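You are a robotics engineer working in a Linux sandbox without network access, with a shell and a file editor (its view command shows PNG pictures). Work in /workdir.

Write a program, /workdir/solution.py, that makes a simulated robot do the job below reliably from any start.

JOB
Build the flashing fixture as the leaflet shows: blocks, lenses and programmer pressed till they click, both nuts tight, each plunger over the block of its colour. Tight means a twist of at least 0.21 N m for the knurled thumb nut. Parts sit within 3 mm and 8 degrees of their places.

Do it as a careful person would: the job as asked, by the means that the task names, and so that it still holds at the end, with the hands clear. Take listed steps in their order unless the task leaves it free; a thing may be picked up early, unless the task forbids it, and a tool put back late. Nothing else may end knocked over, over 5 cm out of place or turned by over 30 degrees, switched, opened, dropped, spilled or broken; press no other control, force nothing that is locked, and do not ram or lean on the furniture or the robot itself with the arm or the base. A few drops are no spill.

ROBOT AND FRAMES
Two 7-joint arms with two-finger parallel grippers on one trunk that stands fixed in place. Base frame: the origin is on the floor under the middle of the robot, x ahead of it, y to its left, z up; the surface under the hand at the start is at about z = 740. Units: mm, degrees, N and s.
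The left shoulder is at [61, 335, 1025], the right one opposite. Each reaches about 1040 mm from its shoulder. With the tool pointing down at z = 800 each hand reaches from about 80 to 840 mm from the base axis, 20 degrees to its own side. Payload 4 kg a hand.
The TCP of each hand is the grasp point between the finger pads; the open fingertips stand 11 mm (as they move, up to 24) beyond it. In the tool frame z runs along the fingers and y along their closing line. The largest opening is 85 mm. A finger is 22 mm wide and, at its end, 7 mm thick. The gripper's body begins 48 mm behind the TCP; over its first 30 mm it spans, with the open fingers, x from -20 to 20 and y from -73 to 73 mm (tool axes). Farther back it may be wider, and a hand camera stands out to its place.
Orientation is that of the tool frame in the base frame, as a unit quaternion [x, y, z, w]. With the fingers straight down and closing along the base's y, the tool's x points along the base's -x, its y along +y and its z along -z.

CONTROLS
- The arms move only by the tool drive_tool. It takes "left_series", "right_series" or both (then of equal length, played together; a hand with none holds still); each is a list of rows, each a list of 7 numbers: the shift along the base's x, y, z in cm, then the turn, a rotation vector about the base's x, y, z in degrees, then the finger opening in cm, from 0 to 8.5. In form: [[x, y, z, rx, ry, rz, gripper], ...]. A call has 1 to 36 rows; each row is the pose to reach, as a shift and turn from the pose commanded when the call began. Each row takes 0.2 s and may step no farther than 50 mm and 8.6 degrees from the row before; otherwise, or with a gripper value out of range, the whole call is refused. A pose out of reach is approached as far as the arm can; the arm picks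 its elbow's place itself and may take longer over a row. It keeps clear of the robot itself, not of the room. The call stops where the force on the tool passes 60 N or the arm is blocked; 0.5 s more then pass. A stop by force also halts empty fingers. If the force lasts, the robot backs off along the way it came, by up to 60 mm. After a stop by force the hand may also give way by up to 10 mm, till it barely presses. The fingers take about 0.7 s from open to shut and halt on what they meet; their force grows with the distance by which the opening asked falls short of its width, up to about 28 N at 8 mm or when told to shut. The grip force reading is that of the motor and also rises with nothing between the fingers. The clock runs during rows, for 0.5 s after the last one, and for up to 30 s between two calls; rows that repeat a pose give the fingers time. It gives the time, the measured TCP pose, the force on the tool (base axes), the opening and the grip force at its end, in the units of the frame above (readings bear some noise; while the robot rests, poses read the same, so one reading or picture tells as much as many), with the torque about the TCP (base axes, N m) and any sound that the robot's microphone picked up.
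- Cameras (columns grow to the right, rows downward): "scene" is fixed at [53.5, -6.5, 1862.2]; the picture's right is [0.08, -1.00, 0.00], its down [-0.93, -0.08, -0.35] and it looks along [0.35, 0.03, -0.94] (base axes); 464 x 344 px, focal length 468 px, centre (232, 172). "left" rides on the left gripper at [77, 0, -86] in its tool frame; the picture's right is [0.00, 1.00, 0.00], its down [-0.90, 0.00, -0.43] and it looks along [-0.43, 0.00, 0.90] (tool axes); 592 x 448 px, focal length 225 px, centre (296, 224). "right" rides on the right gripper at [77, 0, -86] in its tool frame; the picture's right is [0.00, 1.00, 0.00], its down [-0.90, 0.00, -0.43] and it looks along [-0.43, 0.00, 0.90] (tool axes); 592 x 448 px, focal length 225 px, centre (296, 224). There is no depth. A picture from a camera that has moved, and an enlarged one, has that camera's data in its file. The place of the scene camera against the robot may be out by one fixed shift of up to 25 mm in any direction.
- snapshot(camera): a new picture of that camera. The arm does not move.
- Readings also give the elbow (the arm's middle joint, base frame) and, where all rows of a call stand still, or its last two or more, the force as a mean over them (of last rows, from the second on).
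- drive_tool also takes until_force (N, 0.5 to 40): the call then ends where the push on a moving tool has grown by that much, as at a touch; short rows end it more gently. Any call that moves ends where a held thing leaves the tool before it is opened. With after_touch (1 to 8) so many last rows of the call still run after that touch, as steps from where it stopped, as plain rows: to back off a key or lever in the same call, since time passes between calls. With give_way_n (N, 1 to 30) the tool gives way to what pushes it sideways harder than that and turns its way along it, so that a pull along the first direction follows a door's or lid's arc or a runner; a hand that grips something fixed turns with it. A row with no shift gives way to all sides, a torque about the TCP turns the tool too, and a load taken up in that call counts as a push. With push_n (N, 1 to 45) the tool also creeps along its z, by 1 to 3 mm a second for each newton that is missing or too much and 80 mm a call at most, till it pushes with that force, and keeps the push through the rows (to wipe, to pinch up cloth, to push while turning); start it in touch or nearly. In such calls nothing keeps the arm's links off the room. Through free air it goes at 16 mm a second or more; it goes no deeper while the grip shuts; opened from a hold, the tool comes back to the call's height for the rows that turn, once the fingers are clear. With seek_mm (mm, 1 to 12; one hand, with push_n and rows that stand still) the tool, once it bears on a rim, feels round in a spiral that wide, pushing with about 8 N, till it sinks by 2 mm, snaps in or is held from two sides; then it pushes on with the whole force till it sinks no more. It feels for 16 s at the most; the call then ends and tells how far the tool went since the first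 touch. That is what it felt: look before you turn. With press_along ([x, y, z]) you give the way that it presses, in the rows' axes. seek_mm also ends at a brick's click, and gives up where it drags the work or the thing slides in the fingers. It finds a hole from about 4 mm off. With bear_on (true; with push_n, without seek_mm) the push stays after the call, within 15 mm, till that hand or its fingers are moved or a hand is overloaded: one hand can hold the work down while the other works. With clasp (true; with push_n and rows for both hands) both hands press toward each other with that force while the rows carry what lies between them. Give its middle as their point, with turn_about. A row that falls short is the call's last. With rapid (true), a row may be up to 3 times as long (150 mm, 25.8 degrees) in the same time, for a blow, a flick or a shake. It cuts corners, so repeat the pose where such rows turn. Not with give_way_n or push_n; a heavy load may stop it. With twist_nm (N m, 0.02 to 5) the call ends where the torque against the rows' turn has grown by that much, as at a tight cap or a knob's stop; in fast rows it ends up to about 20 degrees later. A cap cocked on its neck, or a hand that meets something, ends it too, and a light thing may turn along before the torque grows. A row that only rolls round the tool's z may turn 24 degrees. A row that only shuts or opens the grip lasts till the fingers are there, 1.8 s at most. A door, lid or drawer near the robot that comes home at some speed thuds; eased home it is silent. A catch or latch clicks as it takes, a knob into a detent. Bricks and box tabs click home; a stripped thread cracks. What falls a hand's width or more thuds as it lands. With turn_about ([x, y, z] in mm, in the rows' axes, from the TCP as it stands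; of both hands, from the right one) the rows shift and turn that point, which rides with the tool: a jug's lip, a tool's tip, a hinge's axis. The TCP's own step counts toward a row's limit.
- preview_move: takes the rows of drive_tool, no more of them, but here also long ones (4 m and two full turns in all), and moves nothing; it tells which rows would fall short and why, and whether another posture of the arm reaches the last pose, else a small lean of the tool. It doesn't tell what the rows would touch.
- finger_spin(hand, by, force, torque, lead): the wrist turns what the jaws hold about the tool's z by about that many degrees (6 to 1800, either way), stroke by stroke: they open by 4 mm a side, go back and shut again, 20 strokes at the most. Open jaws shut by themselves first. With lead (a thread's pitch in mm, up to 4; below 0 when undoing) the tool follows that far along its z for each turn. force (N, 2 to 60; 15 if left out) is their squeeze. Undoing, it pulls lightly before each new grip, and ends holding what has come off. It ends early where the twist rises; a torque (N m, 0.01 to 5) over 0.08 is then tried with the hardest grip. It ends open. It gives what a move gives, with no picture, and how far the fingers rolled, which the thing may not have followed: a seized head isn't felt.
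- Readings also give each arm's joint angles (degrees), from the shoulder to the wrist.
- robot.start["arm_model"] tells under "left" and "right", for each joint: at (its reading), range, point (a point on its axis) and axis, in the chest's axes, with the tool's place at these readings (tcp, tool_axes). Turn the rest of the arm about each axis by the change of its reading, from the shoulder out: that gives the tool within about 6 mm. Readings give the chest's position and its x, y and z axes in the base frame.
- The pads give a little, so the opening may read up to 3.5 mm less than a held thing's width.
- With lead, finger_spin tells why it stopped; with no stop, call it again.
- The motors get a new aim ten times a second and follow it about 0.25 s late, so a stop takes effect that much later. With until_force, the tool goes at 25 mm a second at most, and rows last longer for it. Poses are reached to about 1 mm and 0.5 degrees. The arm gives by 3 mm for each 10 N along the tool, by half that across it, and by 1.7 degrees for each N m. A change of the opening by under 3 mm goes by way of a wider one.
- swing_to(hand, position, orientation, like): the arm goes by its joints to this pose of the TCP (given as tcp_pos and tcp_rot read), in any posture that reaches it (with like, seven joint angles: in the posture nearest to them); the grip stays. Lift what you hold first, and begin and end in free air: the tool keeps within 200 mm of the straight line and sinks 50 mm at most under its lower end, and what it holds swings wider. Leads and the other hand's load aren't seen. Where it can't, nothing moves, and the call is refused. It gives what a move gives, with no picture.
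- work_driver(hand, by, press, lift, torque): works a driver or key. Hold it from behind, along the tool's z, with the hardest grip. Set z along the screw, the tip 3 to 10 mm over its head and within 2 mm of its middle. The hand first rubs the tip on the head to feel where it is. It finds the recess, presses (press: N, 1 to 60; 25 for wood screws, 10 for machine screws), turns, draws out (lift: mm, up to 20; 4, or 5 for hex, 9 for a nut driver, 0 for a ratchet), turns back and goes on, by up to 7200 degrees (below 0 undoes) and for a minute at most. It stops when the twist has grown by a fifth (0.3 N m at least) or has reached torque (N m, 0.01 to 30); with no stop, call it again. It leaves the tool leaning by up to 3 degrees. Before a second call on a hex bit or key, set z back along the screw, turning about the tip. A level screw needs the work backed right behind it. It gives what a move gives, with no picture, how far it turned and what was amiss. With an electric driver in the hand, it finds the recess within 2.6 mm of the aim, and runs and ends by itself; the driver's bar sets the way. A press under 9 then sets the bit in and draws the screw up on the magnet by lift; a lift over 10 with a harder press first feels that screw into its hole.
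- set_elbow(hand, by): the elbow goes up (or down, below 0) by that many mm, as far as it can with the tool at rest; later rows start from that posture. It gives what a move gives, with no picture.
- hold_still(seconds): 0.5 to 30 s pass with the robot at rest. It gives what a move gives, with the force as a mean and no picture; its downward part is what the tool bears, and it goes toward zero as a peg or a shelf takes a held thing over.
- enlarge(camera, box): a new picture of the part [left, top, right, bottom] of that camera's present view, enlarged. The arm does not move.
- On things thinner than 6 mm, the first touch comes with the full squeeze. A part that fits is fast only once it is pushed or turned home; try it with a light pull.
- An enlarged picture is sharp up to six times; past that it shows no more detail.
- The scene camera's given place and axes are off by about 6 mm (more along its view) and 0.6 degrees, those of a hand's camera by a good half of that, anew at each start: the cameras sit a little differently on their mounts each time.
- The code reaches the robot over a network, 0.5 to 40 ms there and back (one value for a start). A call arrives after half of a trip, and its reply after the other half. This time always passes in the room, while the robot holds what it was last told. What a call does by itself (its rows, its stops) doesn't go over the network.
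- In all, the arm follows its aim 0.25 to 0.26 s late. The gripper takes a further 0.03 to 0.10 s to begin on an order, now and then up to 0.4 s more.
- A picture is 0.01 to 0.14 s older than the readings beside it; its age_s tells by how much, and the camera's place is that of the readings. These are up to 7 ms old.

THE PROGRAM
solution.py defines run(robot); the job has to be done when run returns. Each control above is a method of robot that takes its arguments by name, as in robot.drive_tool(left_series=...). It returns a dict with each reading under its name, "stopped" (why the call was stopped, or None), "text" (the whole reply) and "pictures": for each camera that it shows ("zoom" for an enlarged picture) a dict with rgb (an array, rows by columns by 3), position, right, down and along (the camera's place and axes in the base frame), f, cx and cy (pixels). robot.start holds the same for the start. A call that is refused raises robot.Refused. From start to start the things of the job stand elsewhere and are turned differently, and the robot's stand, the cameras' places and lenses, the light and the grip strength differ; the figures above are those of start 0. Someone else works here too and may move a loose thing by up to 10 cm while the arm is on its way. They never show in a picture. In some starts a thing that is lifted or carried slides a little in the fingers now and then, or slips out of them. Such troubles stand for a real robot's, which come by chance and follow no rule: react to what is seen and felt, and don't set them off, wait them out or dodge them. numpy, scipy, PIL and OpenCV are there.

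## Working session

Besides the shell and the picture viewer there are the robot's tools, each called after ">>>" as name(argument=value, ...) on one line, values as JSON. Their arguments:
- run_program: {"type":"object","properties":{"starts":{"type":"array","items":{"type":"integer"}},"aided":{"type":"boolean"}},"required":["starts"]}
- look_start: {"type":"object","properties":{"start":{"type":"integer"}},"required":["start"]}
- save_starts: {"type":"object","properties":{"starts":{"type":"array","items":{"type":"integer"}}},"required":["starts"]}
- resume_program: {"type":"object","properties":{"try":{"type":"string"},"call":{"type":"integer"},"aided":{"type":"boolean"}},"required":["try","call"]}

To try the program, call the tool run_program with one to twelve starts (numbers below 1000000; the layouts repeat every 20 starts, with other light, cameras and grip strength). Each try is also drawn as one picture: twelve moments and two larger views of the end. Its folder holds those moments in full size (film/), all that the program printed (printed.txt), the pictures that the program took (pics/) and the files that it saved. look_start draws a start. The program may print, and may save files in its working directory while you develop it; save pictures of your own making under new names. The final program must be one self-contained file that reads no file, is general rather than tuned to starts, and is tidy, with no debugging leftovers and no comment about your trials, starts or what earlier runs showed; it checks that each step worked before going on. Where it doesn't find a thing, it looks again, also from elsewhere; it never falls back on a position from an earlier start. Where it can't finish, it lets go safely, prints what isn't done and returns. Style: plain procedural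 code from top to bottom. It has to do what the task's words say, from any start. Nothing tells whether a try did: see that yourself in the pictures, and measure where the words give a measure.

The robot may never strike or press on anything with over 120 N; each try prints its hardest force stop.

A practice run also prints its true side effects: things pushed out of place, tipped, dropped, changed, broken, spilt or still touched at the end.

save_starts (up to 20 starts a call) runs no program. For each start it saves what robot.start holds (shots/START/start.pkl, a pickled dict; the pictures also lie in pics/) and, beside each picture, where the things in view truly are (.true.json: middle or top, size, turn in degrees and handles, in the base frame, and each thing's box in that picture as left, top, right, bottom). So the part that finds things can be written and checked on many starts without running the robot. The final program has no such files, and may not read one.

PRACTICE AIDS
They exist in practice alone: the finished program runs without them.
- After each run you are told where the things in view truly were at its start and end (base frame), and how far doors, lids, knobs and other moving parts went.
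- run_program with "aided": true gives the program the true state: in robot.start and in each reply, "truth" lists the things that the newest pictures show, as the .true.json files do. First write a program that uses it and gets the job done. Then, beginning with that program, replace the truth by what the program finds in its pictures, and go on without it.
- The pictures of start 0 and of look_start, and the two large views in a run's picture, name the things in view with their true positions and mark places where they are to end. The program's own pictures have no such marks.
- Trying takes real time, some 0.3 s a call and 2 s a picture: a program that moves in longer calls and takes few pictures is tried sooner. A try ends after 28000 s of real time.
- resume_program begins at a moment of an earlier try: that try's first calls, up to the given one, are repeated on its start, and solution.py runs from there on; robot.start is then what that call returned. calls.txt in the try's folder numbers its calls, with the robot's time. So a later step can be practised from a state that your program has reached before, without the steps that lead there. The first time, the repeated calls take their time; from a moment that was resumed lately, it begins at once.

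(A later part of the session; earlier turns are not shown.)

```bash
cd /workdir; cat src/e_planning.py; cat src/c_zfinding.py
```

```text
# ---------------------------------------------------------------- planning how to take and set a part

HOVER = 65.0


def twins(thing, pose):
    """The poses in which a thing is just as it is in this one."""
    if not thing["period"]:
        pose = pose @ turn(z=heading(pose[2, :2]))
    poses = [pose @ turn(z=yaw) for yaw in range(0, 360, thing["period"] or 15)]
    if thing.get("flips") and angle(pose[:3, 2], UP) > 30:
        poses += [twin @ shift(z=2 * thing["middle"][2]) @ turn(x=180) for twin in poses]
    return poses


def grips(thing):
    """Ways to hold a thing, in families of like slant.

    Each is a cost, the thing's pose in the tool's frame, and its width between the fingers.
    """
    families = []
    for rank, (yaw, width, low, high) in enumerate(thing["holds"]):
        band, tip, fingers = np.outer(np.linspace(low, high, 41), UP), fingertip_reach(width), finger_solids(width + 1)
        for pitch in (0, *(sign * slant for slant in (12, 24, 35, 45, 55, 67, 79, 90, 112, 135) for sign in (-1, 1))):
            ways, bites = [], [(0, 0, 6), (1.5, -6.5, 6), (1.5, 6.5, 6), (2, 0, 3), (2.2, -6.5, 3), (2.2, 6.5, 3)]
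            for price, aside, bite in bites if abs(pitch) > 30 else bites[:3]:
                for height in np.arange(high + 2, max(low + 1, high - 14), -1.5):
                    grip = inverse(shift(z=height) @ turn(z=yaw) @ DOWN @ turn(y=pitch) @ shift(aside, 0, bite - tip))
                    touching = apply(grip, band)
                    contact = (high - low) * ((np.abs(touching[:, 0]) < 10.5) & (touching[:, 2] < tip)).mean()
                    if contact > 4 and distance_to(fingers, apply(grip, thing["skin"])).min() > 0:
                        ways.append((rank + price + 12 / contact + abs(touching[20, 0]) / 30, grip, width))
            families += [sorted(ways, key=lambda way: way[0])] if ways else []
    return families


def effort_of(hand, pose, rise):
    """The cost of working in this pose and above it; infinite where the arm cannot."""
    lean = angle(pose[:3, 2], -UP)
    if lean > 60 or abs(pose[2, 1]) > 0.55:
        return np.inf
    effort = max(strain(hand, pose), strain(hand, shift(z=rise) @ pose))
    if effort > 0.97:
        return np.inf
    failures = sum(0.5 + (np.abs(between(pose, failed)).max() < 20)
                   for failed in robot_state[hand]["failed"] if apart(pose, failed) < 30)
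    return 2 * effort ** 3 + lean / 50 + 4 * abs(pose[2, 1]) + abs(roll_of(hand, pose)) / 300 + failures


def squeeze_of(pose, width, gap, points, least):
    """The cost of the lack of room for the hand in this pose, with the fingers shut on a width and opened.

    It is infinite where the fingers have less than the least room.
    """
    fingers = finger_solids(width) + finger_solids(gap)[1:]
    at_fingers = clearance(fingers, pose, points[0], 1.5)
    at_wrist = clearance(WRIST_SOLIDS, pose, points[1], 8) if at_fingers > least else 0
    if at_wrist < 3:
        return np.inf
    on_the_way = clearance(fingers, shift(z=4.5) @ pose, points[0], 5)
    return 4 * max(0.0, 0.9 - at_fingers) + max(0.0, 7 - at_wrist) + 5 / max(on_the_way, 0.1) - 1


def nearby(points, pose):
    """The points that the fingers may meet at a thing in this pose, and those that the wrist may."""
    distance = np.linalg.norm(points[:, :2] - pose[:2, 3], axis=1)
    return points[distance < 125], points[(distance < 360) & (points[:, 2] > TABLE + 12)]


def stances(hand, poses, grip, rise):
    """Those of a thing's poses in which the arm can work with this grip, with their costs, cheapest first."""
    efforts = [(effort_of(hand, pose @ inverse(grip), rise), pose) for pose in poses]
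    return sorted([effort for effort in efforts if effort[0] < np.inf], key=lambda effort: effort[0])


def best_stance(efforts, grip, width, points, choices, least, limit):
    """The cheapest of the stances below the limit, with room for the hand.

    Each choice is a cost, a height above the pose and an opening; the last needs the least room.
    Gives the cost, the thing's pose, the height and the opening.
    """
    best = (limit, None, 0.0, 0.0)
    for effort, pose in efforts:
        for cost, height, gap in choices[::-1] if effort < best[0] else ():
            total = effort + cost + squeeze_of(shift(z=height) @ pose @ inverse(grip), width, gap, points, least)
            if total == np.inf:
                break
            best = (total, pose, height, gap) if total < best[0] else best
    return best


def plan_move(thing, start, seat, hands=HANDS, limit=8.0):
    """The best way for one hand to take a thing from its start to a seat, or None."""
    points = cloud(thing)
    at_start, at_seat = nearby(points, start), nearby(points, seat["pose"])
    starts, ends = twins(thing, start), twins(thing, seat["pose"])
    options = []
    for family in grips(thing):
        cost, grip, _ = family[0]
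        for hand in hands if seat["way"] != "screw" or grip[2, 2] < -0.999 else ():
            takes = stances(hand, starts, grip, HOVER)
            puts = stances(hand, ends, grip, seat["depth"] + 15) if takes else []
            if puts:
                options.append((cost + takes[0][0] + puts[0][0], hand, family, takes, puts))
    plan = None
    for _, hand, family, takes, puts in sorted(options, key=lambda option: option[0]):
        for cost, grip, width in family:
            if cost + takes[0][0] + puts[0][0] > limit - (0.5 if plan else 0):
                break
            if seat["way"] == "screw" and abs(grip[0, 3]) > 0.1:
                continue
            openings = [(price, 0.0, width + extra) for price, extra in ((0, 16), (0.4, 10), (1.2, 6), (2, 4))]
            heights = [-1.5] if seat["way"] == "click" else np.arange(0, seat["slide"] + 1, 3.0)
            releases = [(abs(height) / 20, height, width + 7) for height in heights]
            take, begin, _, gap = best_stance(takes, grip, width, at_start, openings, 0.1, limit - cost - puts[0][0])
            if begin is not None:
                put, end, height, _ = best_stance(puts, grip, width, at_seat, releases, 0.9, limit - cost - take)
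                if end is not None:
                    limit = cost + take + put
                    plan = dict(cost=limit, hand=hand, grip=grip, width=width, gap=gap, start=begin, end=end,
                                release=height, seat=seat)
    return plan


def free_spots(thing, count=4):
    """Roomy places on the table or the trays, within both arms' reach if it may be."""
    points = cloud(thing)
    points = points[points[:, 2] > TABLE + 5, :2]
    spots = np.array([(x, y) for x in range(340, 720, 20) for y in range(-400, 500, 20)], float)
    spots = spots[from_edge(spots[None])[0] > 70]
    room = cKDTree(points).query(spots)[0] - np.linalg.norm(thing["skin"][:, :2] - thing["middle"][:2], axis=1).max()
    worth = np.minimum(room, 60) - np.linalg.norm(spots - (450, 0), axis=1) / 12 - 1000 * (room < 20)
    chosen = []
    for _ in range(count):
        best = spots[np.argmax(worth)]
        chosen += [np.array([*best, *ground(np.array([[*best, TABLE + 5]]), thing)])] if worth.max() > -500 else []
        worth[np.linalg.norm(spots - best, axis=1) < 110] = -1000
    return chosen


def lying(thing, spot, slant, yaw):
    """The pose in which a thing rests on a spot with this slant."""
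    pose = turn(z=yaw) @ slant @ shift(*-thing["middle"])
    return shift(*spot) @ shift(z=-apply(pose, thing["skin"])[:, 2].min()) @ pose


def resting_place(thing, pose):
    """A seat on the table. A lens is too low for slanted fingers to stand it up, so it may sink a few mm alone."""
    return dict(pose=pose, depth=20, slide=6 * (thing["kind"] == "lens"), way="rest")


def resting_poses(thing, spot, rest):
    """The poses in which a thing may be set down on a spot in one of its rests."""
    *tilt, period = rest
    return [lying(thing, spot, turn(*tilt), 90 + yaw) for yaw in range(0, max(period, 1), 60 if period > 90 else 45)]


def plan_relay(thing, start, seat):
    """A move to a free spot, into the thing's usual rest, from where it can be taken to its seat; or None."""
    for spot in free_spots(thing):
        plans = []
        for pose in resting_poses(thing, spot, thing["rests"][0]):
            first = plan_move(thing, start, resting_place(thing, pose), limit=14)
            onward = first and plan_move(thing, pose, seat, limit=7)
            plans += [dict(first, cost=onward["cost"] + first["cost"] / 2)] if onward else []
        if plans:
            return min(plans, key=lambda plan: plan["cost"])
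    return None


def plan_hard_move(thing, start, seat):
    return plan_move(thing, start, seat, limit=12)


def plan_turn_over(thing, start, seat):
    """A move that lays a fallen thing on its side, so that the next move can right it; or None."""
    sides = [rest for rest in thing["rests"][1:] if 60 < tilt_of(turn(*rest[:2])) < 100]
    for spot in free_spots(thing, 6):
        plans = []
        for pose in (pose for rest in sides for pose in resting_poses(thing, spot, rest)):
            first = plan_move(thing, start, resting_place(thing, pose), limit=14)
            for righted in resting_poses(thing, spot, thing["rests"][0]) if first else ():
                onward = plan_move(thing, pose, resting_place(thing, righted), limit=13)
                plans += [dict(first, cost=onward["cost"] + first["cost"] / 2)] if onward else []
        if plans:
            return min(plans, key=lambda plan: plan["cost"])
    return None


def plan_aside(thing):
    """A move that takes a thing to a free spot, out of another's way; or None."""
    plans = (plan_move(thing, thing["pose"], resting_place(thing, pose), limit=14)
             for spot in free_spots(thing) for pose in resting_poses(thing, spot, thing["rests"][0]))
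    return next(filter(None, plans), None)


PLANNERS = (plan_move, plan_relay, plan_hard_move, plan_turn_over)


# ---------------------------------------------------------------- finding things

PLAN, PLAN_STEP = ((100, 1200), (-850, 850)), 3.0
CARRIERS = ("base", "rail tray", "rack tray", "plate", "bar")


def painted(picture, paint):
    """The mask of the pixels that have this paint."""
    if paint not in picture:
        hue, tolerance, *ranges = PAINTS[paint]
        h, s, v = cv2.split(cv2.cvtColor(picture["image"] / robot_state[picture["hand"]]["grey"], cv2.COLOR_RGB2HSV))
        picture[paint] = ((np.abs((h - hue + 180) % 360 - 180) <= tolerance) & (s >= ranges[0]) & (s <= ranges[1])
                          & (v >= ranges[2]) & (v <= ranges[3]))
    return np.float32(picture[paint])


def table_grey(pictures):
    """The colour that the bare table has in a camera's pictures."""
    pixels = np.vstack([picture["image"][::6, ::6].reshape(-1, 3) for picture in pictures])
    _, saturation, value = cv2.cvtColor(pixels[None], cv2.COLOR_RGB2HSV)[0].T
    return np.median(pixels[(saturation < 0.35) & (value > np.percentile(value, 35))], axis=0)


def rating(thing, pose, pictures):
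    """How well the pictures that show the place bear the thing out there, from 0 to 1."""
    total, weight = 0.0, 1e-6
    coat = apply(pose, thing["coat"])
    for picture in pictures:
        edges, share = support(thing, pose, picture)
        seen = in_view(picture, coat, thing)
        if seen.any():
            paint = sample(painted(picture, thing["paint"]), project(picture, coat[seen])[None]).mean()
            total += share ** 2 * edges * min(1.0, paint / 0.7)
            weight += share ** 2
    return total / max(weight, 0.1)


def showing(pictures, thing, pose):
    """The pictures in whose frame a thing at this pose lies, wholly or in part."""
    middle, views = middle_of(thing, pose), []
    for picture in pictures:
        half = np.array(picture["image"].shape[1::-1]) / 2
        if (np.abs(project(picture, middle) - half) < half + 0.6 * thing["radius"] * scale_at(picture, middle)).all():
            views.append(picture)
    return views


def coarse(picture, point):
    """A copy of the picture at about a pixel to the mm at a point, with its edges sorted by direction."""
    factor = min(1.0, round(1.1 / scale_at(picture, point), 1) or 0.1)
    if factor not in picture["copies"]:
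        image = cv2.resize(picture["image"], None, fx=factor, fy=factor, interpolation=cv2.INTER_AREA)
        image = cv2.GaussianBlur(image, (0, 0), 0.4 if factor > 0.7 else 0.8)
        du, dv = (cv2.Sobel(image, cv2.CV_32F, i, 1 - i) / 4 for i in (1, 0))
        uu, uv, vv = (du * du).sum(2), (du * dv).sum(2), (dv * dv).sum(2)
        size = np.sqrt(uu + vv)
        strength = np.maximum(size - picture["grain"] / 2, 0) / (size + 12)
        layers = [strength * ((np.cos(a) ** 2 * uu + np.sin(2 * a) * uv + np.sin(a) ** 2 * vv) / (size ** 2 + 1)) ** 4
                  for a in np.arange(12) * np.pi / 12]
        layers = np.uint8(255 * np.array(layers))
        picture["copies"][factor] = dict(tool=picture["tool"], eye=picture["eye"], gap=picture["gap"], image=layers[0],
                                         layers=layers, f=picture["f"] * factor,
                                         centre=(picture["centre"] + 0.5) * factor - 0.5)
    return picture["copies"][factor]


def slide(thing, pose, picture, reach):
    """Slides a thing's edges over the picture by up to reach mm; gives the best match and the pose there."""
    middle = middle_of(thing, pose)
    small = coarse(picture, middle)
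    _, pixels, normals, share = drawn(thing, pose, small)
    if len(pixels) < 8:
        return 0.0, pose
    half = int(reach * scale_at(small, middle)) + 1
    kinds = np.round(np.arctan2(normals[:, 1], normals[:, 0]) * 12 / np.pi).astype(int) % 12
    match = sum(cv2.getRectSubPix(small["layers"][kind], (2 * half + 1,) * 2, tuple(pixel), patchType=cv2.CV_32F)
                for kind, pixel in zip(kinds, pixels.tolist())) / (255 * len(pixels))
    _, best, _, place = cv2.minMaxLoc(match)
    moved = on_level(small, project(small, middle) + place - half, middle[2])
    return best * min(1.0, 2 * share), shift(*(moved - middle)) @ pose


def plan_view(pictures, paint, z):
    """The table from above at height z: the share of the pictures in which each spot has the paint."""
    spots = np.stack(np.meshgrid(np.arange(*PLAN[0], PLAN_STEP), np.arange(*PLAN[1], PLAN_STEP), z), -1)[:, :, 0]
    total, count = np.zeros((2,) + spots.shape[:2], np.float32)
    for picture in pictures:
        pixels = project(picture, spots)
        inside = ((pixels > 0) & (pixels < picture["image"].shape[1::-1])).all(2)
        total += inside * sample(painted(picture, paint), pixels)
        count += inside
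    return total / np.maximum(count, 1)


def plan_cells(points):
    return (points[..., :2] - (PLAN[0][0], PLAN[1][0])) / PLAN_STEP


def find_table(pictures):
    """Notes for each spot of the plan view how far inside the table's edge it lies."""
    bare = np.uint8(plan_view(pictures, "table", TABLE) > 0.5)
    for thing in things:
< truncated lines 304-313 >
..."
    return sample(robot_state["table"], plan_cells(points))


def likely_places(thing, pictures, z, count=4):
    """The poses at height z in which a thing's coat has its paint and its surround has not."""
    views = {level: cv2.GaussianBlur(plan_view(pictures, thing["paint"], z + level), (0, 0), 0.6)
             for level in set(thing["coat"][:, 2])}
    half = int(np.linalg.norm(thing["surround"][:, :2], axis=1).max() / PLAN_STEP) + 1
    best = yaws = 0
    for yaw in range(-90, 90, 2):
        match = 0
        for level, view in views.items():
            kernel = np.zeros((2 * half + 1,) * 2, np.float32)
            for points, sign in ((thing["coat"], 1), (thing["surround"][:, :3], -1)):
                cells = np.round(apply(turn(z=yaw), points[points[:, 2] == level]) / PLAN_STEP + half).astype(int)
                np.add.at(kernel, (cells[:, 1], cells[:, 0]), sign / len(points))
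            match += cv2.filter2D(view, -1, kernel, borderType=cv2.BORDER_CONSTANT)
        yaws, best = np.where(match > best, yaw, yaws), np.maximum(best, match)
    poses = []
    for _ in range(count):
        column, row = cv2.minMaxLoc(best)[3]
        place = shift(PLAN[0][0] + column * PLAN_STEP, PLAN[1][0] + row * PLAN_STEP, z)
        poses.append(place @ turn(z=yaws[row, column]))
        cv2.circle(best, (column, row), 20, 0, -1)
    return poses


def accent(thing, pose, pictures):
    """How much red there is where the base has its red socket; it tells the base's two ends apart."""
    if thing["kind"] != "base":
        return 0.0
    points = apply(pose, skin(box(40, 40, DECK + 5, DECK + 6, SOCKETS["red"]), 2))
    return max([sample(painted(picture, "red"), project(picture, points)[None]).mean() for picture in pictures] + [0])


def find_large(thing, pictures, least):
    """Looks for a large thing by its outline, and notes its pose if the pictures bear it out.

    The plate and the bar lie on their rails as a rule; if they aren't found there, they may lie lower or aslant.
    """
    flat, aslant = (8, 8, 0.5, 0.1, 0.1, 4), (8, 8, 4, 3, 2, 4)
    best = (0.0, None)
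    for z, slack in ((16, flat), (0, flat), (4, flat), (9, aslant)) if "holds" in thing else ((0, flat),):
        for place in likely_places(thing, pictures, TABLE + z) if best[0] < 0.65 else ():
            for guess in (place, place @ turn(z=180)):
                views = showing(pictures, thing, guess)
                pose = fit(thing, guess, views, slack, (8, 5, 3, 2, 1.2, 0.8))[0]
                score = rating(thing, pose, views) * (1 + accent(thing, pose, views))
                best = (score, pose) if score > best[0] + 0.03 else best
    if best[0] > least:
        pose = grounded(thing, best[1]) if "holds" in thing else best[1]
        thing.update(pose=pose, score=best[0], sure=best[0] > 0.65 and tilt_of(pose) < 0.5)


def base_in(picture, base):
    """The base's pose as one picture has it, and how firmly; not at all where the picture doesn't bear it out."""
    for guess in (base["pose"], *(shift(z=z) @ base["pose"] @ turn(z=yaw) for yaw in (0, -2, 2) for z in (0, -8, 8))):
        guess = guess if guess is base["pose"] else slide(base, guess, picture, 25)[1]
        pose, firmness = fit(base, guess, [picture], (4, 4, 4, 1, 1, 2), (4, 2.5, 1.5, 1, 0.6, 0.5))
        edges, share = support(base, pose, picture)
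        if edges > 0.7 or share < 0.3:
            break
    return pose, firmness * (edges > 0.7 and share > 0.3)


def calibrate(base, pictures):
    """Finds how the hand cameras sit on their mounts, and where the base is, from many views of the base."""
    for _ in range(3):
        system = np.diag(1 / np.square([10, 10, 0.1, 0.1, 0.1, 5] + [4, 4, 5, 0.4, 0.4, 0.4] * 2))
        sums = -system @ np.r_[0, 0, base["pose"][2, 3] - TABLE, 0, 0, 0,
                               np.ravel([between(MOUNT, robot_state[hand]["mount"]) for hand in HANDS])]
        for picture in showing(pictures, base, base["pose"]):
            pose, firmness = base_in(picture, base)
            axes = picture["tool"][:3, :3]
            lever = np.radians(np.cross(axes.T, pose[:3, 3] - picture["eye"][:3, 3])).T
            mount = -np.block([[axes, lever], [0 * axes, axes]])
            rows = np.hstack([np.eye(6)] + [mount * (picture["hand"] == hand) for hand in HANDS])
            system += rows.T @ firmness @ rows
            sums += rows.T @ firmness @ between(base["pose"], pose)
        steps = np.linalg.solve(system, sums).reshape(3, 6)
        base["pose"] = nudged(base["pose"], steps[0])
        for hand, step in zip(HANDS, steps[1:]):
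            robot_state[hand]["mount"] = nudged(robot_state[hand]["mount"], step)
        for picture in pictures:
            develop(picture)


def ground(points, subject, least_width=0):
    """The height of the flat top that lies next below each point, or that the point has sunk into."""
    level = np.full(len(points), TABLE)
    for thing in things:
        if thing is not subject and thing["pose"] is not None and thing["kind"] in CARRIERS:
            local = apply(inverse(thing["pose"]), points)
            for solid in thing["solids"]:
                top = thing["pose"][2, 3] + solid[2] + solid[5]
                if 2 * min(solid[3:5]) >= least_width:
                    inside = (solid[3:5] - np.abs(local[:, :2] - solid[:2])).min(1)
                    over = (inside > 0) & (points[:, 2] > top - 3 - 2 * solid[5] * (inside > 2))
                    level[over] = np.maximum(level[over], top)
    return level


def tilt_of(pose):
    return angle(pose[:3, 2], UP)


def space_under(thing, pose):
    """How far a thing at this pose would hover over what is below it; negative where it would sink in."""
    points = apply(pose, thing["skin"])
    return (points[:, 2] - ground(points, thing, 8)).min() - max(thing["skin"][:, 2].min(), 0) * (pose[2, 2] > 0.99)


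def grounded(thing, pose):
    """The pose set exactly on what is below it and in one of the thing's rests, where it is nearly so."""
    for *tilt, _ in thing["rests"]:
        wanted = tilt_of(turn(*tilt))
        if wanted in (0, 180) and abs(tilt_of(pose) - wanted) < 3.5:
            axis = UP * np.sign(pose[2, 2])
            levelled = turn(*unit(np.cross(pose[:3, 2], axis)) * angle(pose[:3, 2], axis))
            pose = shift(*middle_of(thing, pose)) @ levelled @ shift(*-middle_of(thing, pose)) @ pose
    space = space_under(thing, pose)
    return shift(z=-space) @ pose if abs(space) < 2.5 else pose


def silhouette(thing, picture, grow):
    """The mask of the pixels that a thing's solids, grown by some mm, cover."""
    mask = np.zeros(picture["image"].shape[:2], np.uint8)
    signs = np.array([(i, j, k) for i in (-1, 1) for j in (-1, 1) for k in (-1, 1)])
    for solid in thing["solids"][1 if "tray" in thing["kind"] else 0:]:
        grown = np.add(solid, (0, 0, 0, grow, grow, grow, 0))
        points = creases(grown, 4)[:, :3] if solid[6] else grown[:3] + signs * grown[3:6]
        pixels = np.clip(project(picture, apply(thing["pose"], points)), -9000, 9000)
        cv2.fillConvexPoly(mask, cv2.convexHull(np.int32(np.round(pixels))), 1)
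    return mask


def patches(picture, paint=None):
    """The patches of a picture that stand out from the table and that no known thing explains.

    What has the given paint also counts where it lies on a large thing of another colour.
    """
    scale = scale_at(picture, on_level(picture, np.array(picture["image"].shape[1::-1]) / 2, TABLE))
    background = cv2.medianBlur(picture["rgb"], min(2 * int(30 * scale) + 1, 201)) + np.float32(12)
    strange = (np.abs(np.log((picture["image"] + 12) / background)).max(2) > 0.27).astype(np.uint8)
    strange[from_edge(on_level(picture, np.moveaxis(np.indices(strange.shape)[::-1], 0, -1), TABLE)) < 7] = 0
    for thing in things:
        if thing["pose"] is not None:
            on_top = painted(picture, paint) if paint not in (None, thing["paint"]) and thing["kind"] in CARRIERS else 0
            strange[silhouette(thing, picture, 3) > on_top] = 0
    strange = cv2.morphologyEx(strange, cv2.MORPH_OPEN, np.ones((int(2 * scale) + 1,) * 2, np.uint8))
    joined = cv2.morphologyEx(strange, cv2.MORPH_CLOSE, np.ones((int(6 * scale) + 1,) * 2, np.uint8))
    count, labels, boxes, _ = cv2.connectedComponentsWithStats(joined)
    return [np.argwhere((labels == label) & (strange > 0))[:, ::-1]
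            for label in range(1, count) if 50 < boxes[label, 4] / scale ** 2 < 9000]


def resting(thing, picture, pixel, any_way):
    """The poses in which a thing might rest with its middle at this pixel."""
    poses, heights = [], TABLE + np.arange(0, 104, 2.0)
    for *tilt, period in thing["rests"] if any_way else thing["rests"][:thing.get("usual", 1)]:
        points = apply(turn(*tilt), thing["skin"] - thing["middle"])
        foot = points[points[:, 2] < points[:, 2].min() + 0.2].mean(0)
        middles = on_level(picture, pixel, heights[:, None] - foot[2])
        for yaw in range(0, max(period, 1), 12):
            levels = ground(middles + apply(turn(z=yaw), foot), thing, 20)
            for level in np.unique(levels[np.abs(levels - heights) < 1.5].round())[-2:]:
                place = on_level(picture, pixel, level - foot[2])
                poses.append(shift(*place) @ turn(z=yaw) @ turn(*tilt) @ shift(*-thing["middle"]))
    return poses


def settle_on(thing, guess, pictures):
    """Fits a loose thing, which may lean a little, to the pictures."""
    pose = grounded(thing, fit(thing, guess, pictures, (4, 4, 1.5, 3, 3, 10), (2.5, 1.5, 1.0, 0.7))[0])
    lean = 0.05 if abs(pose[2, 2]) > 0.9999 else 1.0
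    return fit(thing, pose, pictures, (2, 2, 0.1, lean, lean, 4), (0.8, 0.5))[0]


def painted_part(thing, picture, patch):
    """The spots on the table that a patch's pixels with the thing's paint show, and their area."""
    if thing["kind"] != "nut":
        patch = patch[painted(picture, thing["paint"])[patch[:, 1], patch[:, 0]] > 0]
    spots = on_level(picture, patch, TABLE + 12)
    return spots, len(spots) and len(spots) / scale_at(picture, spots.mean(0)) ** 2


def candidates(thing, picture, patch, any_way):
    """The best matches of a thing in a patch of a picture, each with its pose."""
    spots, area = painted_part(thing, picture, patch)
    if area < 25:
        return []
    low, high = spots.min(0), spots.max(0)
    pixel = project(picture, (low + high) / 2)
    reach = (high - low).max() / 2 + thing["radius"] * 0.7
    matches = [slide(thing, pose, picture, reach) for pose in resting(thing, picture, pixel, any_way)]
    return sorted(matches, key=lambda match: -match[0])[:6 if any_way else 3]


def credit(thing, pose, pictures):
    """Lowers the rating of a pose that hovers, sinks in, hardly shows, or has a fallen block's pins where none are."""
    factor = np.interp(space_under(thing, pose), (-5, -2.5, 1.5, 4), (0.5, 1, 1, 0.7))
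    factor *= min(1.0, max([support(thing, pose, picture)[1] for picture in pictures] + [0]) / 0.5)
    if "pins" in thing and tilt_of(pose) > 45 and pictures:
        pins = dict(thing, edges=thing["pins"], solids=thing["solids"][:1])
        factor *= 0.7 + 0.3 * np.mean([support(pins, pose, picture, 1.4)[0] for picture in pictures])
    return factor


def sighting(thing, guess, pictures):
    """The rating of a loose thing fitted to the pictures from a guess, and its pose."""
    views = showing(pictures, thing, guess)
    pose = settle_on(thing, guess, views)
    return rating(thing, pose, views) * credit(thing, pose, views), pose


def sightings_of(thing, regions, pictures, any_way):
    """The poses in which a thing may lie in the patches of the pictures, each with its rating.

    A thing that may lie any way up may also lean on another, so its best poses are fitted once more, more freely.
    """
    found = [sighting(thing, guess, pictures) for picture, patch in regions
             for match, guess in candidates(thing, picture, patch, any_way)
             if match > 0.15 and rating(thing, guess, [picture]) > 0.1]
    for score, pose in sorted(found, key=lambda item: -item[0])[:5] if any_way else ():
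        if 0.2 < score < 0.85:
            views = showing(pictures, thing, pose)
            pose = fit(thing, pose, views, (4, 4, 4, 10, 10, 10), (4, 3, 2.5, 1.5, 1, 0.7))[0]
            score, pose = sighting(thing, pose, pictures)
            found.append((score - 0.03, pose))
    return found


def find_small(wanted, pictures, any_way=False, paint=None):
    """Looks for small things in the pictures and notes the poses of those that it finds."""
    for _ in range(3):
        missing = [thing for thing in wanted if thing["pose"] is None]
        sorts = {(thing["kind"], thing["paint"]): thing for thing in missing}
        regions = [(picture, patch) for picture in pictures if missing for patch in patches(picture, paint)]
        found = [(score, sort, pose) for sort, thing in sorts.items()
                 for score, pose in sightings_of(thing, regions, pictures, any_way)]
        for score, sort, pose in sorted(found, key=lambda item: -item[0]):
            thing = next((t for t in missing if t["pose"] is None and (t["kind"], t["paint"]) == sort), None)
            if score > 0.42 and thing and not crowded(thing, pose):
                thing.update(pose=pose, score=score, sure=score > 0.6 and tilt_of(pose) < 0.5)
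        if all(thing["pose"] is None for thing in missing):
            break


def first_landing(picture, pixel):
    """The middle of a small thing that shows at a pixel and lies on the first flat top along the line of sight."""
    heights = TABLE + np.arange(0, 104, 2.0)
    levels = ground(on_level(picture, pixel, heights[:, None] + 10), None, 20)
    return on_level(picture, pixel, levels[levels > heights - 2].max() + 10)


def unexplained(thing, pictures):
    """The places where the pictures show something unknown with the thing's paint, the likeliest first."""
    places = []
    for paint, weight in ((None, 10), (thing["paint"], 1)):
        for picture in pictures:
            for patch in patches(picture, paint):
                spots, area = painted_part(thing, picture, patch)
                if area > 25:
                    place = first_landing(picture, project(picture, np.median(spots, axis=0)))
                    same = next((other for other in places if np.linalg.norm(other[1] - place) < 30), None)
                    places += [] if same else [[0.0, place]]
                    (same or places[-1])[0] += weight * min(area, 300)
    return [place for _, place in sorted(places, key=lambda item: -item[0])]


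def crowded(thing, pose):
    """Whether a thing at this pose would lie inside another."""
    points = apply(pose, thing["skin"] * 0.7 + thing["middle"] * 0.3)
    return any((distance_to(other["solids"], apply(inverse(other["pose"]), points)) < 0).mean() > 0.25
               for other in things if other is not thing and other["pose"] is not None)
```

```bash
cd /workdir; cat src/d_arm.py
```

```text
# ---------------------------------------------------------------- the arms

HANDS = ("left", "right")
DOWN = turn(y=180)
MOUNT = shift(76.5, 0, -85.8) @ turn(y=-25.5) @ turn(z=90)
UPPER_ARM, FOREARM, WRIST = 421.0, 314.5, 309.5
GIVE = np.array([0.15, 0.15, 0.3])

robot_state = {}


def call(control, **arguments):
    reply = getattr(robot_state["robot"], control)(**arguments)
    if "left_tcp_pos" in reply:
        robot_state["reading"] = reply
        robot_state["heard"] += str(reply.get("heard", ""))
    return reply


def reading(hand, name):
    return np.array(robot_state["reading"][f"{hand}_{name}"], float)


def measured(hand):
    pose = shift(*reading(hand, "tcp_pos"))
    pose[:3, :3] = Rotation.from_quat(reading(hand, "tcp_rot")).as_matrix()
    return pose


def connect(robot):
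    robot_state.update(robot=robot, reading=robot.start, heard="")
    things[:] = [dict(SHAPES[kind], kind=kind, paint=paint, pose=None, fitted=False, sure=False, places=[])
                 for kind, paint in KIT]
    for hand in HANDS:
        shoulder = np.add(robot.start["chest position"], robot.start["arm_model"][hand]["point"][0])
        shoulder[2] = robot.start["chest position"][2] + robot.start["arm_model"][hand]["point"][1][2]
        camera = robot.start["pictures"][hand]
        robot_state[hand] = dict(aim=measured(hand), samples=1, gap=85.0, mount=MOUNT, shoulder=shoulder,
                                 lens=(camera["f"], np.array(camera["rgb"].shape[1::-1], float)),
                                 held=None, grip=None, failed=[])


def aim(hand):
    """The pose that the hand was last told to take."""
    return robot_state[hand]["aim"]


def forget_aim(hand):
    """Takes the aim from the readings; the hand stands off it by what the arm gives under the force."""
    pose = measured(hand)
    robot_state[hand].update(aim=pose @ shift(*-GIVE * (reading(hand, "force") @ pose[:3, :3])), samples=0)


def note_pose(hand):
    """Refines what is known of the aim by the pose of a hand that rests in free air."""
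    arm = robot_state[hand]
    arm["samples"] = min(arm["samples"] + 1, 4)
    arm["aim"] = nudged(arm["aim"], between(arm["aim"], measured(hand)) / arm["samples"])


def rows_for(hand, poses, gap):
    steps = [between(aim(hand), pose) for pose in poses]
    return {f"{hand}_series": [[*map(float, step[:3] / 10), *map(float, step[3:]), float(gap) / 10] for step in steps]}


def drive(hand, poses, gap=None, **options):
    """Plays the poses as rows, in as many calls as it takes; ends early where a call is stopped."""
    arm = robot_state[hand]
    arm["gap"] = arm["gap"] if gap is None else float(np.clip(gap, 0, 85))
    poses = list(poses)
    while True:
        count = 1
        while count < min(36, len(poses)) and np.linalg.norm(between(arm["aim"], poses[count])[3:]) < 165:
            count += 1
        reply = call("drive_tool", **rows_for(hand, poses[:count], arm["gap"]), **options)
        arm["aim"], poses = poses[count - 1], poses[count:]
        if reply["stopped"] or "out of reach" in reply["text"] or not arrived(hand, arm["aim"], 15):
            forget_aim(hand)
            return reply
        if not poses:
            return reply


def straight(start, end, step=40.0):
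    whole = between(start, end)
    count = int(np.ceil(max(np.linalg.norm(whole[:3]) / step, np.linalg.norm(whole[3:]) / 7.5, 0.5)))
    return [nudged(start, whole * k / count) for k in range(1, count + 1)]


def move(hand, goal, step=40.0, gap=None, **options):
    return drive(hand, straight(aim(hand), goal, step), gap, **options)


def set_gap(hand, gap):
    return drive(hand, [aim(hand)] * 2, gap)


def arrived(hand, goal, within):
    return np.abs(between(goal, measured(hand))).max() < within


def strain(hand, pose):
    """How near the arm comes to a joint's end or to the other arm in this pose: 0 is at ease, over 1 too near.

    The elbow is taken to be up, and the wrist to bend the usual way.
    """
    x_axis, y_axis, z_axis = pose[:3, :3].T
    shoulder = robot_state[hand]["shoulder"]
    span = pose[:3, 3] - WRIST * z_axis - shoulder
    length = np.linalg.norm(span)
    if not 255 < length < 733 or span[0] < 60:
        return 9.0
    elbow_axis = unit([-span[1], span[0], 0])
    along = (UPPER_ARM ** 2 - FOREARM ** 2 + length ** 2) / (2 * length)
    elbow = (along * span + np.sqrt(UPPER_ARM ** 2 - along ** 2) * np.cross(span, elbow_axis)) / length
    forearm = (span - elbow) / FOREARM
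    wrist_axis, bend = unit(np.cross(forearm, z_axis)), angle(forearm, z_axis)
    roll = np.degrees(np.arctan2(wrist_axis @ x_axis, -wrist_axis @ y_axis))
    stoop = heading((elbow[2], elbow[:2] @ unit(span[:2])))
    from_other = np.linalg.norm(span[:2] + (-20, 2.07 * shoulder[1]))
    return max(0.0, (length - 620) / 112, (340 - length) / 75, (22 - stoop) / 17, (bend - 85) / 28, (28 - bend) / 18,
               (abs(roll) - 100) / 62, (angle(wrist_axis, elbow_axis) - 45) / 33, (175 - from_other) / 45)


def bearing(hand, point):
    return heading(point - robot_state[hand]["shoulder"])


def lean_of(pose):
    """The rotation vector that takes a tool pointing down to this one's slant."""
    return unit(np.cross(-UP, pose[:3, 2])) * angle(-UP, pose[:3, 2])


def tool_pose(hand, point, roll=0.0, lean=(0.0, 0.0, 0.0)):
    """The tool at a point; with no roll, its camera is on the side away from the shoulder."""
    slant = turn(*lean)
    wrist = point + WRIST * slant[:3, 2]
    return shift(*point) @ slant @ turn(z=bearing(hand, wrist) + roll + 180) @ DOWN


def roll_of(hand, pose):
    unrolled = tool_pose(hand, pose[:3, 3], 0, lean_of(pose))
    return -heading(unrolled[:3, :3].T @ pose[:3, 0])


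def glide(hand, start, end):
    """Poses along a straight line, turning the way that keeps the wrist off its stop."""
    ends = [np.array([*pose[:3, 3], roll_of(hand, pose), *lean_of(pose)]) for pose in (start, end)]
    count = len(straight(start, end))
    while True:
        blends = np.linspace(ends[0], ends[1], count + 1)
        poses = [tool_pose(hand, b[:3], b[3], b[4:]) for b in blends]
        sharpest = max(np.linalg.norm(between(a, b)[3:]) for a, b in zip(poses, poses[1:]))
        if sharpest < 8:
            return poses[1:]
        count = max(count + 1, int(count * min(sharpest / 7.5, 3)))


def at_height(pose, z):
    return shift(z=z - pose[2, 3]) @ pose


def cloud(*ignore):
    """Points on everything that is known to stand on the table."""
    clouds = [apply(thing["pose"], thing["skin"]) for thing in things
              if thing["pose"] is not None and all(thing is not other for other in ignore)]
    return np.vstack(clouds + [np.zeros((0, 3))])


def clearance(solids, pose, points, enough=30.0):
    """The room between solids at a pose and the points or the table, as far as it matters."""
    solids = np.array(solids)
    slant = pose[2, :3]
    sideways = np.where(solids[:, 6], solids[:, 3] * np.hypot(*slant[:2]), solids[:, 3:5] @ np.abs(slant[:2]))
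    room = min(enough, (pose[2, 3] + solids[:, :3] @ slant - sideways - solids[:, 5] * abs(slant[2])).min() - TABLE)
    local = apply(inverse(pose), points)
    low, high = solids[:, :3] - solids[:, 3:6] - enough, solids[:, :3] + solids[:, 3:6] + enough
    local = local[((local > low.min(0)) & (local < high.max(0))).all(1)]
    for solid, a, b in zip(solids, low, high):
        near = local[((local > a) & (local < b)).all(1)]
        if len(near):
            room = min(room, distance_to([solid], near).min())
    return room


def hand_room(hand, pose, points, gap=None, enough=30.0):
    """The room round a hand and what it holds."""
    arm = robot_state[hand]
    gap = reading(hand, "finger_gap") if gap is None else gap
    room = clearance(finger_solids(float(gap)) + WRIST_SOLIDS, pose, points, enough)
    if arm["held"]:
        room = min(room, clearance(arm["held"]["solids"], pose @ arm["grip"], points, enough))
    return room


def ways_between(hand, start, goal):
    """Corners for a way from one pose to another: low and direct ones first, then ones by a pose drawn at random."""
    low, high = sorted((start[2, 3], goal[2, 3]))
    for z in [high] + [z for z in TABLE + np.array([100, 140, 185, 230, 290, 350]) if z > low + 15]:
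        yield [at_height(start, z), at_height(goal, z)]
        if z < high:
            yield [at_height(pose, max(z, pose[2, 3])) for pose in (start, goal)]
    chance = np.random.default_rng(0)
    for _ in range(400):
        point = (start[:3, 3] + goal[:3, 3]) / 2 + chance.normal(0, 130, 3)
        hub = tool_pose(hand, np.array([*point[:2], TABLE + chance.uniform(130, 330)]), chance.uniform(-70, 70))
        yield [shift(z=chance.uniform(0, max(hub[2, 3] - start[2, 3], 0))) @ start, hub,
               shift(z=chance.uniform(0, max(hub[2, 3] - goal[2, 3], 0))) @ goal]


def route(hand, goal, gap=None):
    """The poses of a free way to the goal that the arm can follow. None if there is none."""
    start = aim(hand)
    points = cloud(robot_state[hand]["held"])
    if strain(hand, goal) > 1.15 or hand_room(hand, goal, points, gap) < 0:
        return None
    allowed = max(1.0, strain(hand, start), strain(hand, goal)) + 0.08
    needed = min(22.0, hand_room(hand, start, points, gap), hand_room(hand, goal, points, gap)) - 2
    for corners in ways_between(hand, start, goal):
        if any(strain(hand, corner) > allowed for corner in corners):
            continue
        poses, last = [], start
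        for corner in corners + [goal]:
            if np.abs(between(last, corner)).max() > 0.01:
                poses += poses[-1:] + glide(hand, last, corner)
                last = corner
        if (all(strain(hand, pose) < allowed for pose in poses)
                and all(hand_room(hand, pose, points, gap) > needed for pose in poses)):
            return poses + [goal]
    return None


def raise_elbow(hand):
    """Brings the elbow back up where it has swung aside."""
    shoulder = robot_state[hand]["shoulder"]
    span = unit(aim(hand)[:3, 3] - WRIST * aim(hand)[:3, 2] - shoulder)
    elbow = reading(hand, "elbow") - shoulder
    if angle(elbow - span * (elbow @ span), UP - span * span[2]) > 30:
        call("set_elbow", hand=hand, by=200)
        forget_aim(hand)


def park_pose(hand):
    shoulder = robot_state[hand]["shoulder"]
    return tool_pose(hand, shoulder + (260, 390 * np.sign(shoulder[1]), 50))


def swing_aside(hand):
    """Raises a hand high above the table and swings the arm into its usual posture beside the robot."""
    park = park_pose(hand)
    move(hand, at_height(aim(hand), TABLE + 350))
    if measured(hand)[2, 3] < TABLE + 320:
        drive(hand, route(hand, park) or [aim(hand)])
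    if measured(hand)[2, 3] > TABLE + 320:
        with suppress(robot_state["robot"].Refused):
            call("swing_to", hand=hand, position=park[:3, 3].tolist(), like=[-56, 23, 0, 75, 0, 80, 0],
                 orientation=Rotation.from_matrix(park[:3, :3]).as_quat().tolist())
    forget_aim(hand)


def twisted(hand):
    """Whether the arm's shoulder or wrist has turned over."""
    joints = reading(hand, "joint angles")
    return joints[1] < 0 or abs(joints[0]) > 130 or joints[5] < 0 or abs(joints[4]) > 125


def go_back(hand, poses):
    """Takes a hand that fell short back along the poses by which it came."""
    last = int(np.argmin([np.linalg.norm(between(aim(hand), pose) * (1, 1, 1, 5, 5, 5)) for pose in poses]))
    back = poses[:max(last, 1)][::-1]
    drive(hand, straight(aim(hand), back[0]) + back[1:])


def travel(hand, goal, gap=None):
    """Takes a hand to the goal through free air, the other hand out of its way. True if it got there."""
    other = HANDS[hand == "left"]
    if apart(aim(other), park_pose(other)) > 30:
        drive(other, route(other, park_pose(other)) or [aim(other)])
        if twisted(other) or not arrived(other, park_pose(other), 30):
            log("PARK", other, reading(other, "joint angles")) #DEV
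            swing_aside(other)
    for attempt in range(3):
        start, poses = aim(hand), route(hand, goal, gap)
        if poses is None or drive(hand, poses, gap)["stopped"]:
            log("TRAVEL", hand, poses is None, aim(hand)[:3, 3], goal[:3, 3]) #DEV
            return False
        if arrived(hand, goal, 8) and (attempt == 2 or not twisted(hand)):
            raise_elbow(hand)
            return True
        log("SHORT", hand, reading(hand, "joint angles"), goal[:3, 3]) #DEV
        go_back(hand, [start] + poses)
        if attempt or twisted(hand):
            swing_aside(hand)
        else:
            call("set_elbow", hand=hand, by=200)
            forget_aim(hand)
    return False


# ---------------------------------------------------------------- taking pictures

def take_picture(hand, points, margin=0.0):
    """A picture from the hand's camera, enlarged to show these points and a margin in mm round them."""
    tool, (focal_length, full) = measured(hand), robot_state[hand]["lens"]
    view = dict(eye=tool @ robot_state[hand]["mount"], f=focal_length, centre=full / 2)
    pixels = np.clip(project(view, np.atleast_2d(points)), 0, full)
    pad = margin * scale_at(view, np.atleast_2d(points).mean(0))
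    size = full * np.clip(((np.ptp(pixels, axis=0) + 2 * pad) / full).max(), 1 / 6, 0.99)
    corner = np.clip((pixels.min(0) + pixels.max(0) - size) / 2, 0, full - size)
    zoom = call("enlarge", camera=hand, box=[*map(float, corner), *map(float, corner + size)])["pictures"]["zoom"]
    axes = Rotation.from_matrix(np.array([zoom["right"], zoom["down"], zoom["along"]]).T).as_matrix()
    tool[:3, :3] = axes @ MOUNT[:3, :3].T
    picture = dict(hand=hand, tool=tool, f=zoom["f"], centre=np.array([zoom["cx"], zoom["cy"]]) - 0.5,
                   rgb=np.ascontiguousarray(zoom["rgb"], np.uint8), gap=float(reading(hand, "finger_gap")))
    return develop(picture)


def develop(picture):
    """Adds what the fitting needs: the camera's pose, a smoothed image and its grain."""
    image = cv2.GaussianBlur(picture["rgb"].astype(np.float32), (0, 0), 0.9)
    picture.update(eye=picture["tool"] @ robot_state[picture["hand"]]["mount"], image=image, copies={},
                   grain=2 * float(np.median(np.linalg.norm(image[:, 2:] - image[:, :-2], axis=2))))
    return picture


def settle(hand):
    call("hold_still", seconds=0.5)
    note_pose(hand)


def view_pose(hand, target, distance, roll, lean):
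    """The tool's pose that puts its camera at a distance from the target, looking along the tool's z."""
    pose = tool_pose(hand, target, roll, lean)
    for _ in range(3):
        point = target - pose[:3, :3] @ (MOUNT[:3, 3] + (0, 0, distance))
        pose = tool_pose(hand, point, roll, lean)
    return pose


def look_down(hand, target, distance, half_size, square=False):
    """A picture of the table round the target, from as nearly overhead as the hand can get; or None.

    If square, the picture's sides run along the table's.
    """
    points, outward = cloud(robot_state[hand]["held"]), turn(z=bearing(hand, target))[:3, 1]
    views = []
    for slant in (0, 10, 20, -8, -16, -25) if square else (0, 10, 20, 30, 42, -8, -16, -25):
        for roll in [-bearing(hand, target)] if square else range(-120, 121, 30):
            pose = view_pose(hand, target, distance, roll, -slant * outward)
            if strain(hand, pose) < 0.85:
                views.append((abs(slant) / 10 + strain(hand, pose) + abs(roll - roll_of(hand, aim(hand))) / 150, pose))
    free = (pose for _, pose in sorted(views, key=lambda view: view[0]) if hand_room(hand, pose, points) > 22)
    for _, pose in zip(range(3), free):
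        if travel(hand, pose):
            settle(hand)
            corners = np.array([(i, j, 0) for i in (-1, 1) for j in (-1, 1)]) * (0.72 * half_size, half_size, 0)
            return take_picture(hand, target + corners @ pose[:3, :3].T)
    return None


def look_round(hand, target, distance, margin, count, subject=None):
    """Pictures of a place, one from overhead and the others from the slants that differ most."""
    points, outward = cloud(robot_state[hand]["held"]), turn(z=bearing(hand, target))[:3, :3]
    poses = [view_pose(hand, target, distance, roll, outward @ (x, y, 0))
             for x in (-25, 0, 25) for y in (-32, -12, 0, 18) for roll in (-60, 0, 60)]
    poses = [pose for pose in poses if strain(hand, pose) < 0.85 and hand_room(hand, pose, points) > 22
             and in_sight(apply(pose, MOUNT[:3, 3]), target + circle(18, 6)[:, :3], subject).mean() > 0.55]
    pictures = []
    while poses and len(pictures) < count:
        worth = [min([angle(pose[:3, 2], seen["tool"][:3, 2]) + count / 12 * angle(pose[:3, 1], seen["tool"][:3, 1])
                      for seen in pictures] or [-angle(pose[:3, 2], -UP)]) - 12 * strain(hand, pose)
                 - np.linalg.norm(between(aim(hand), pose)[3:]) / 5 for pose in poses]
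        if travel(hand, poses.pop(int(np.argmax(worth)))):
            settle(hand)
            pictures.append(take_picture(hand, target, margin))
    return pictures
```

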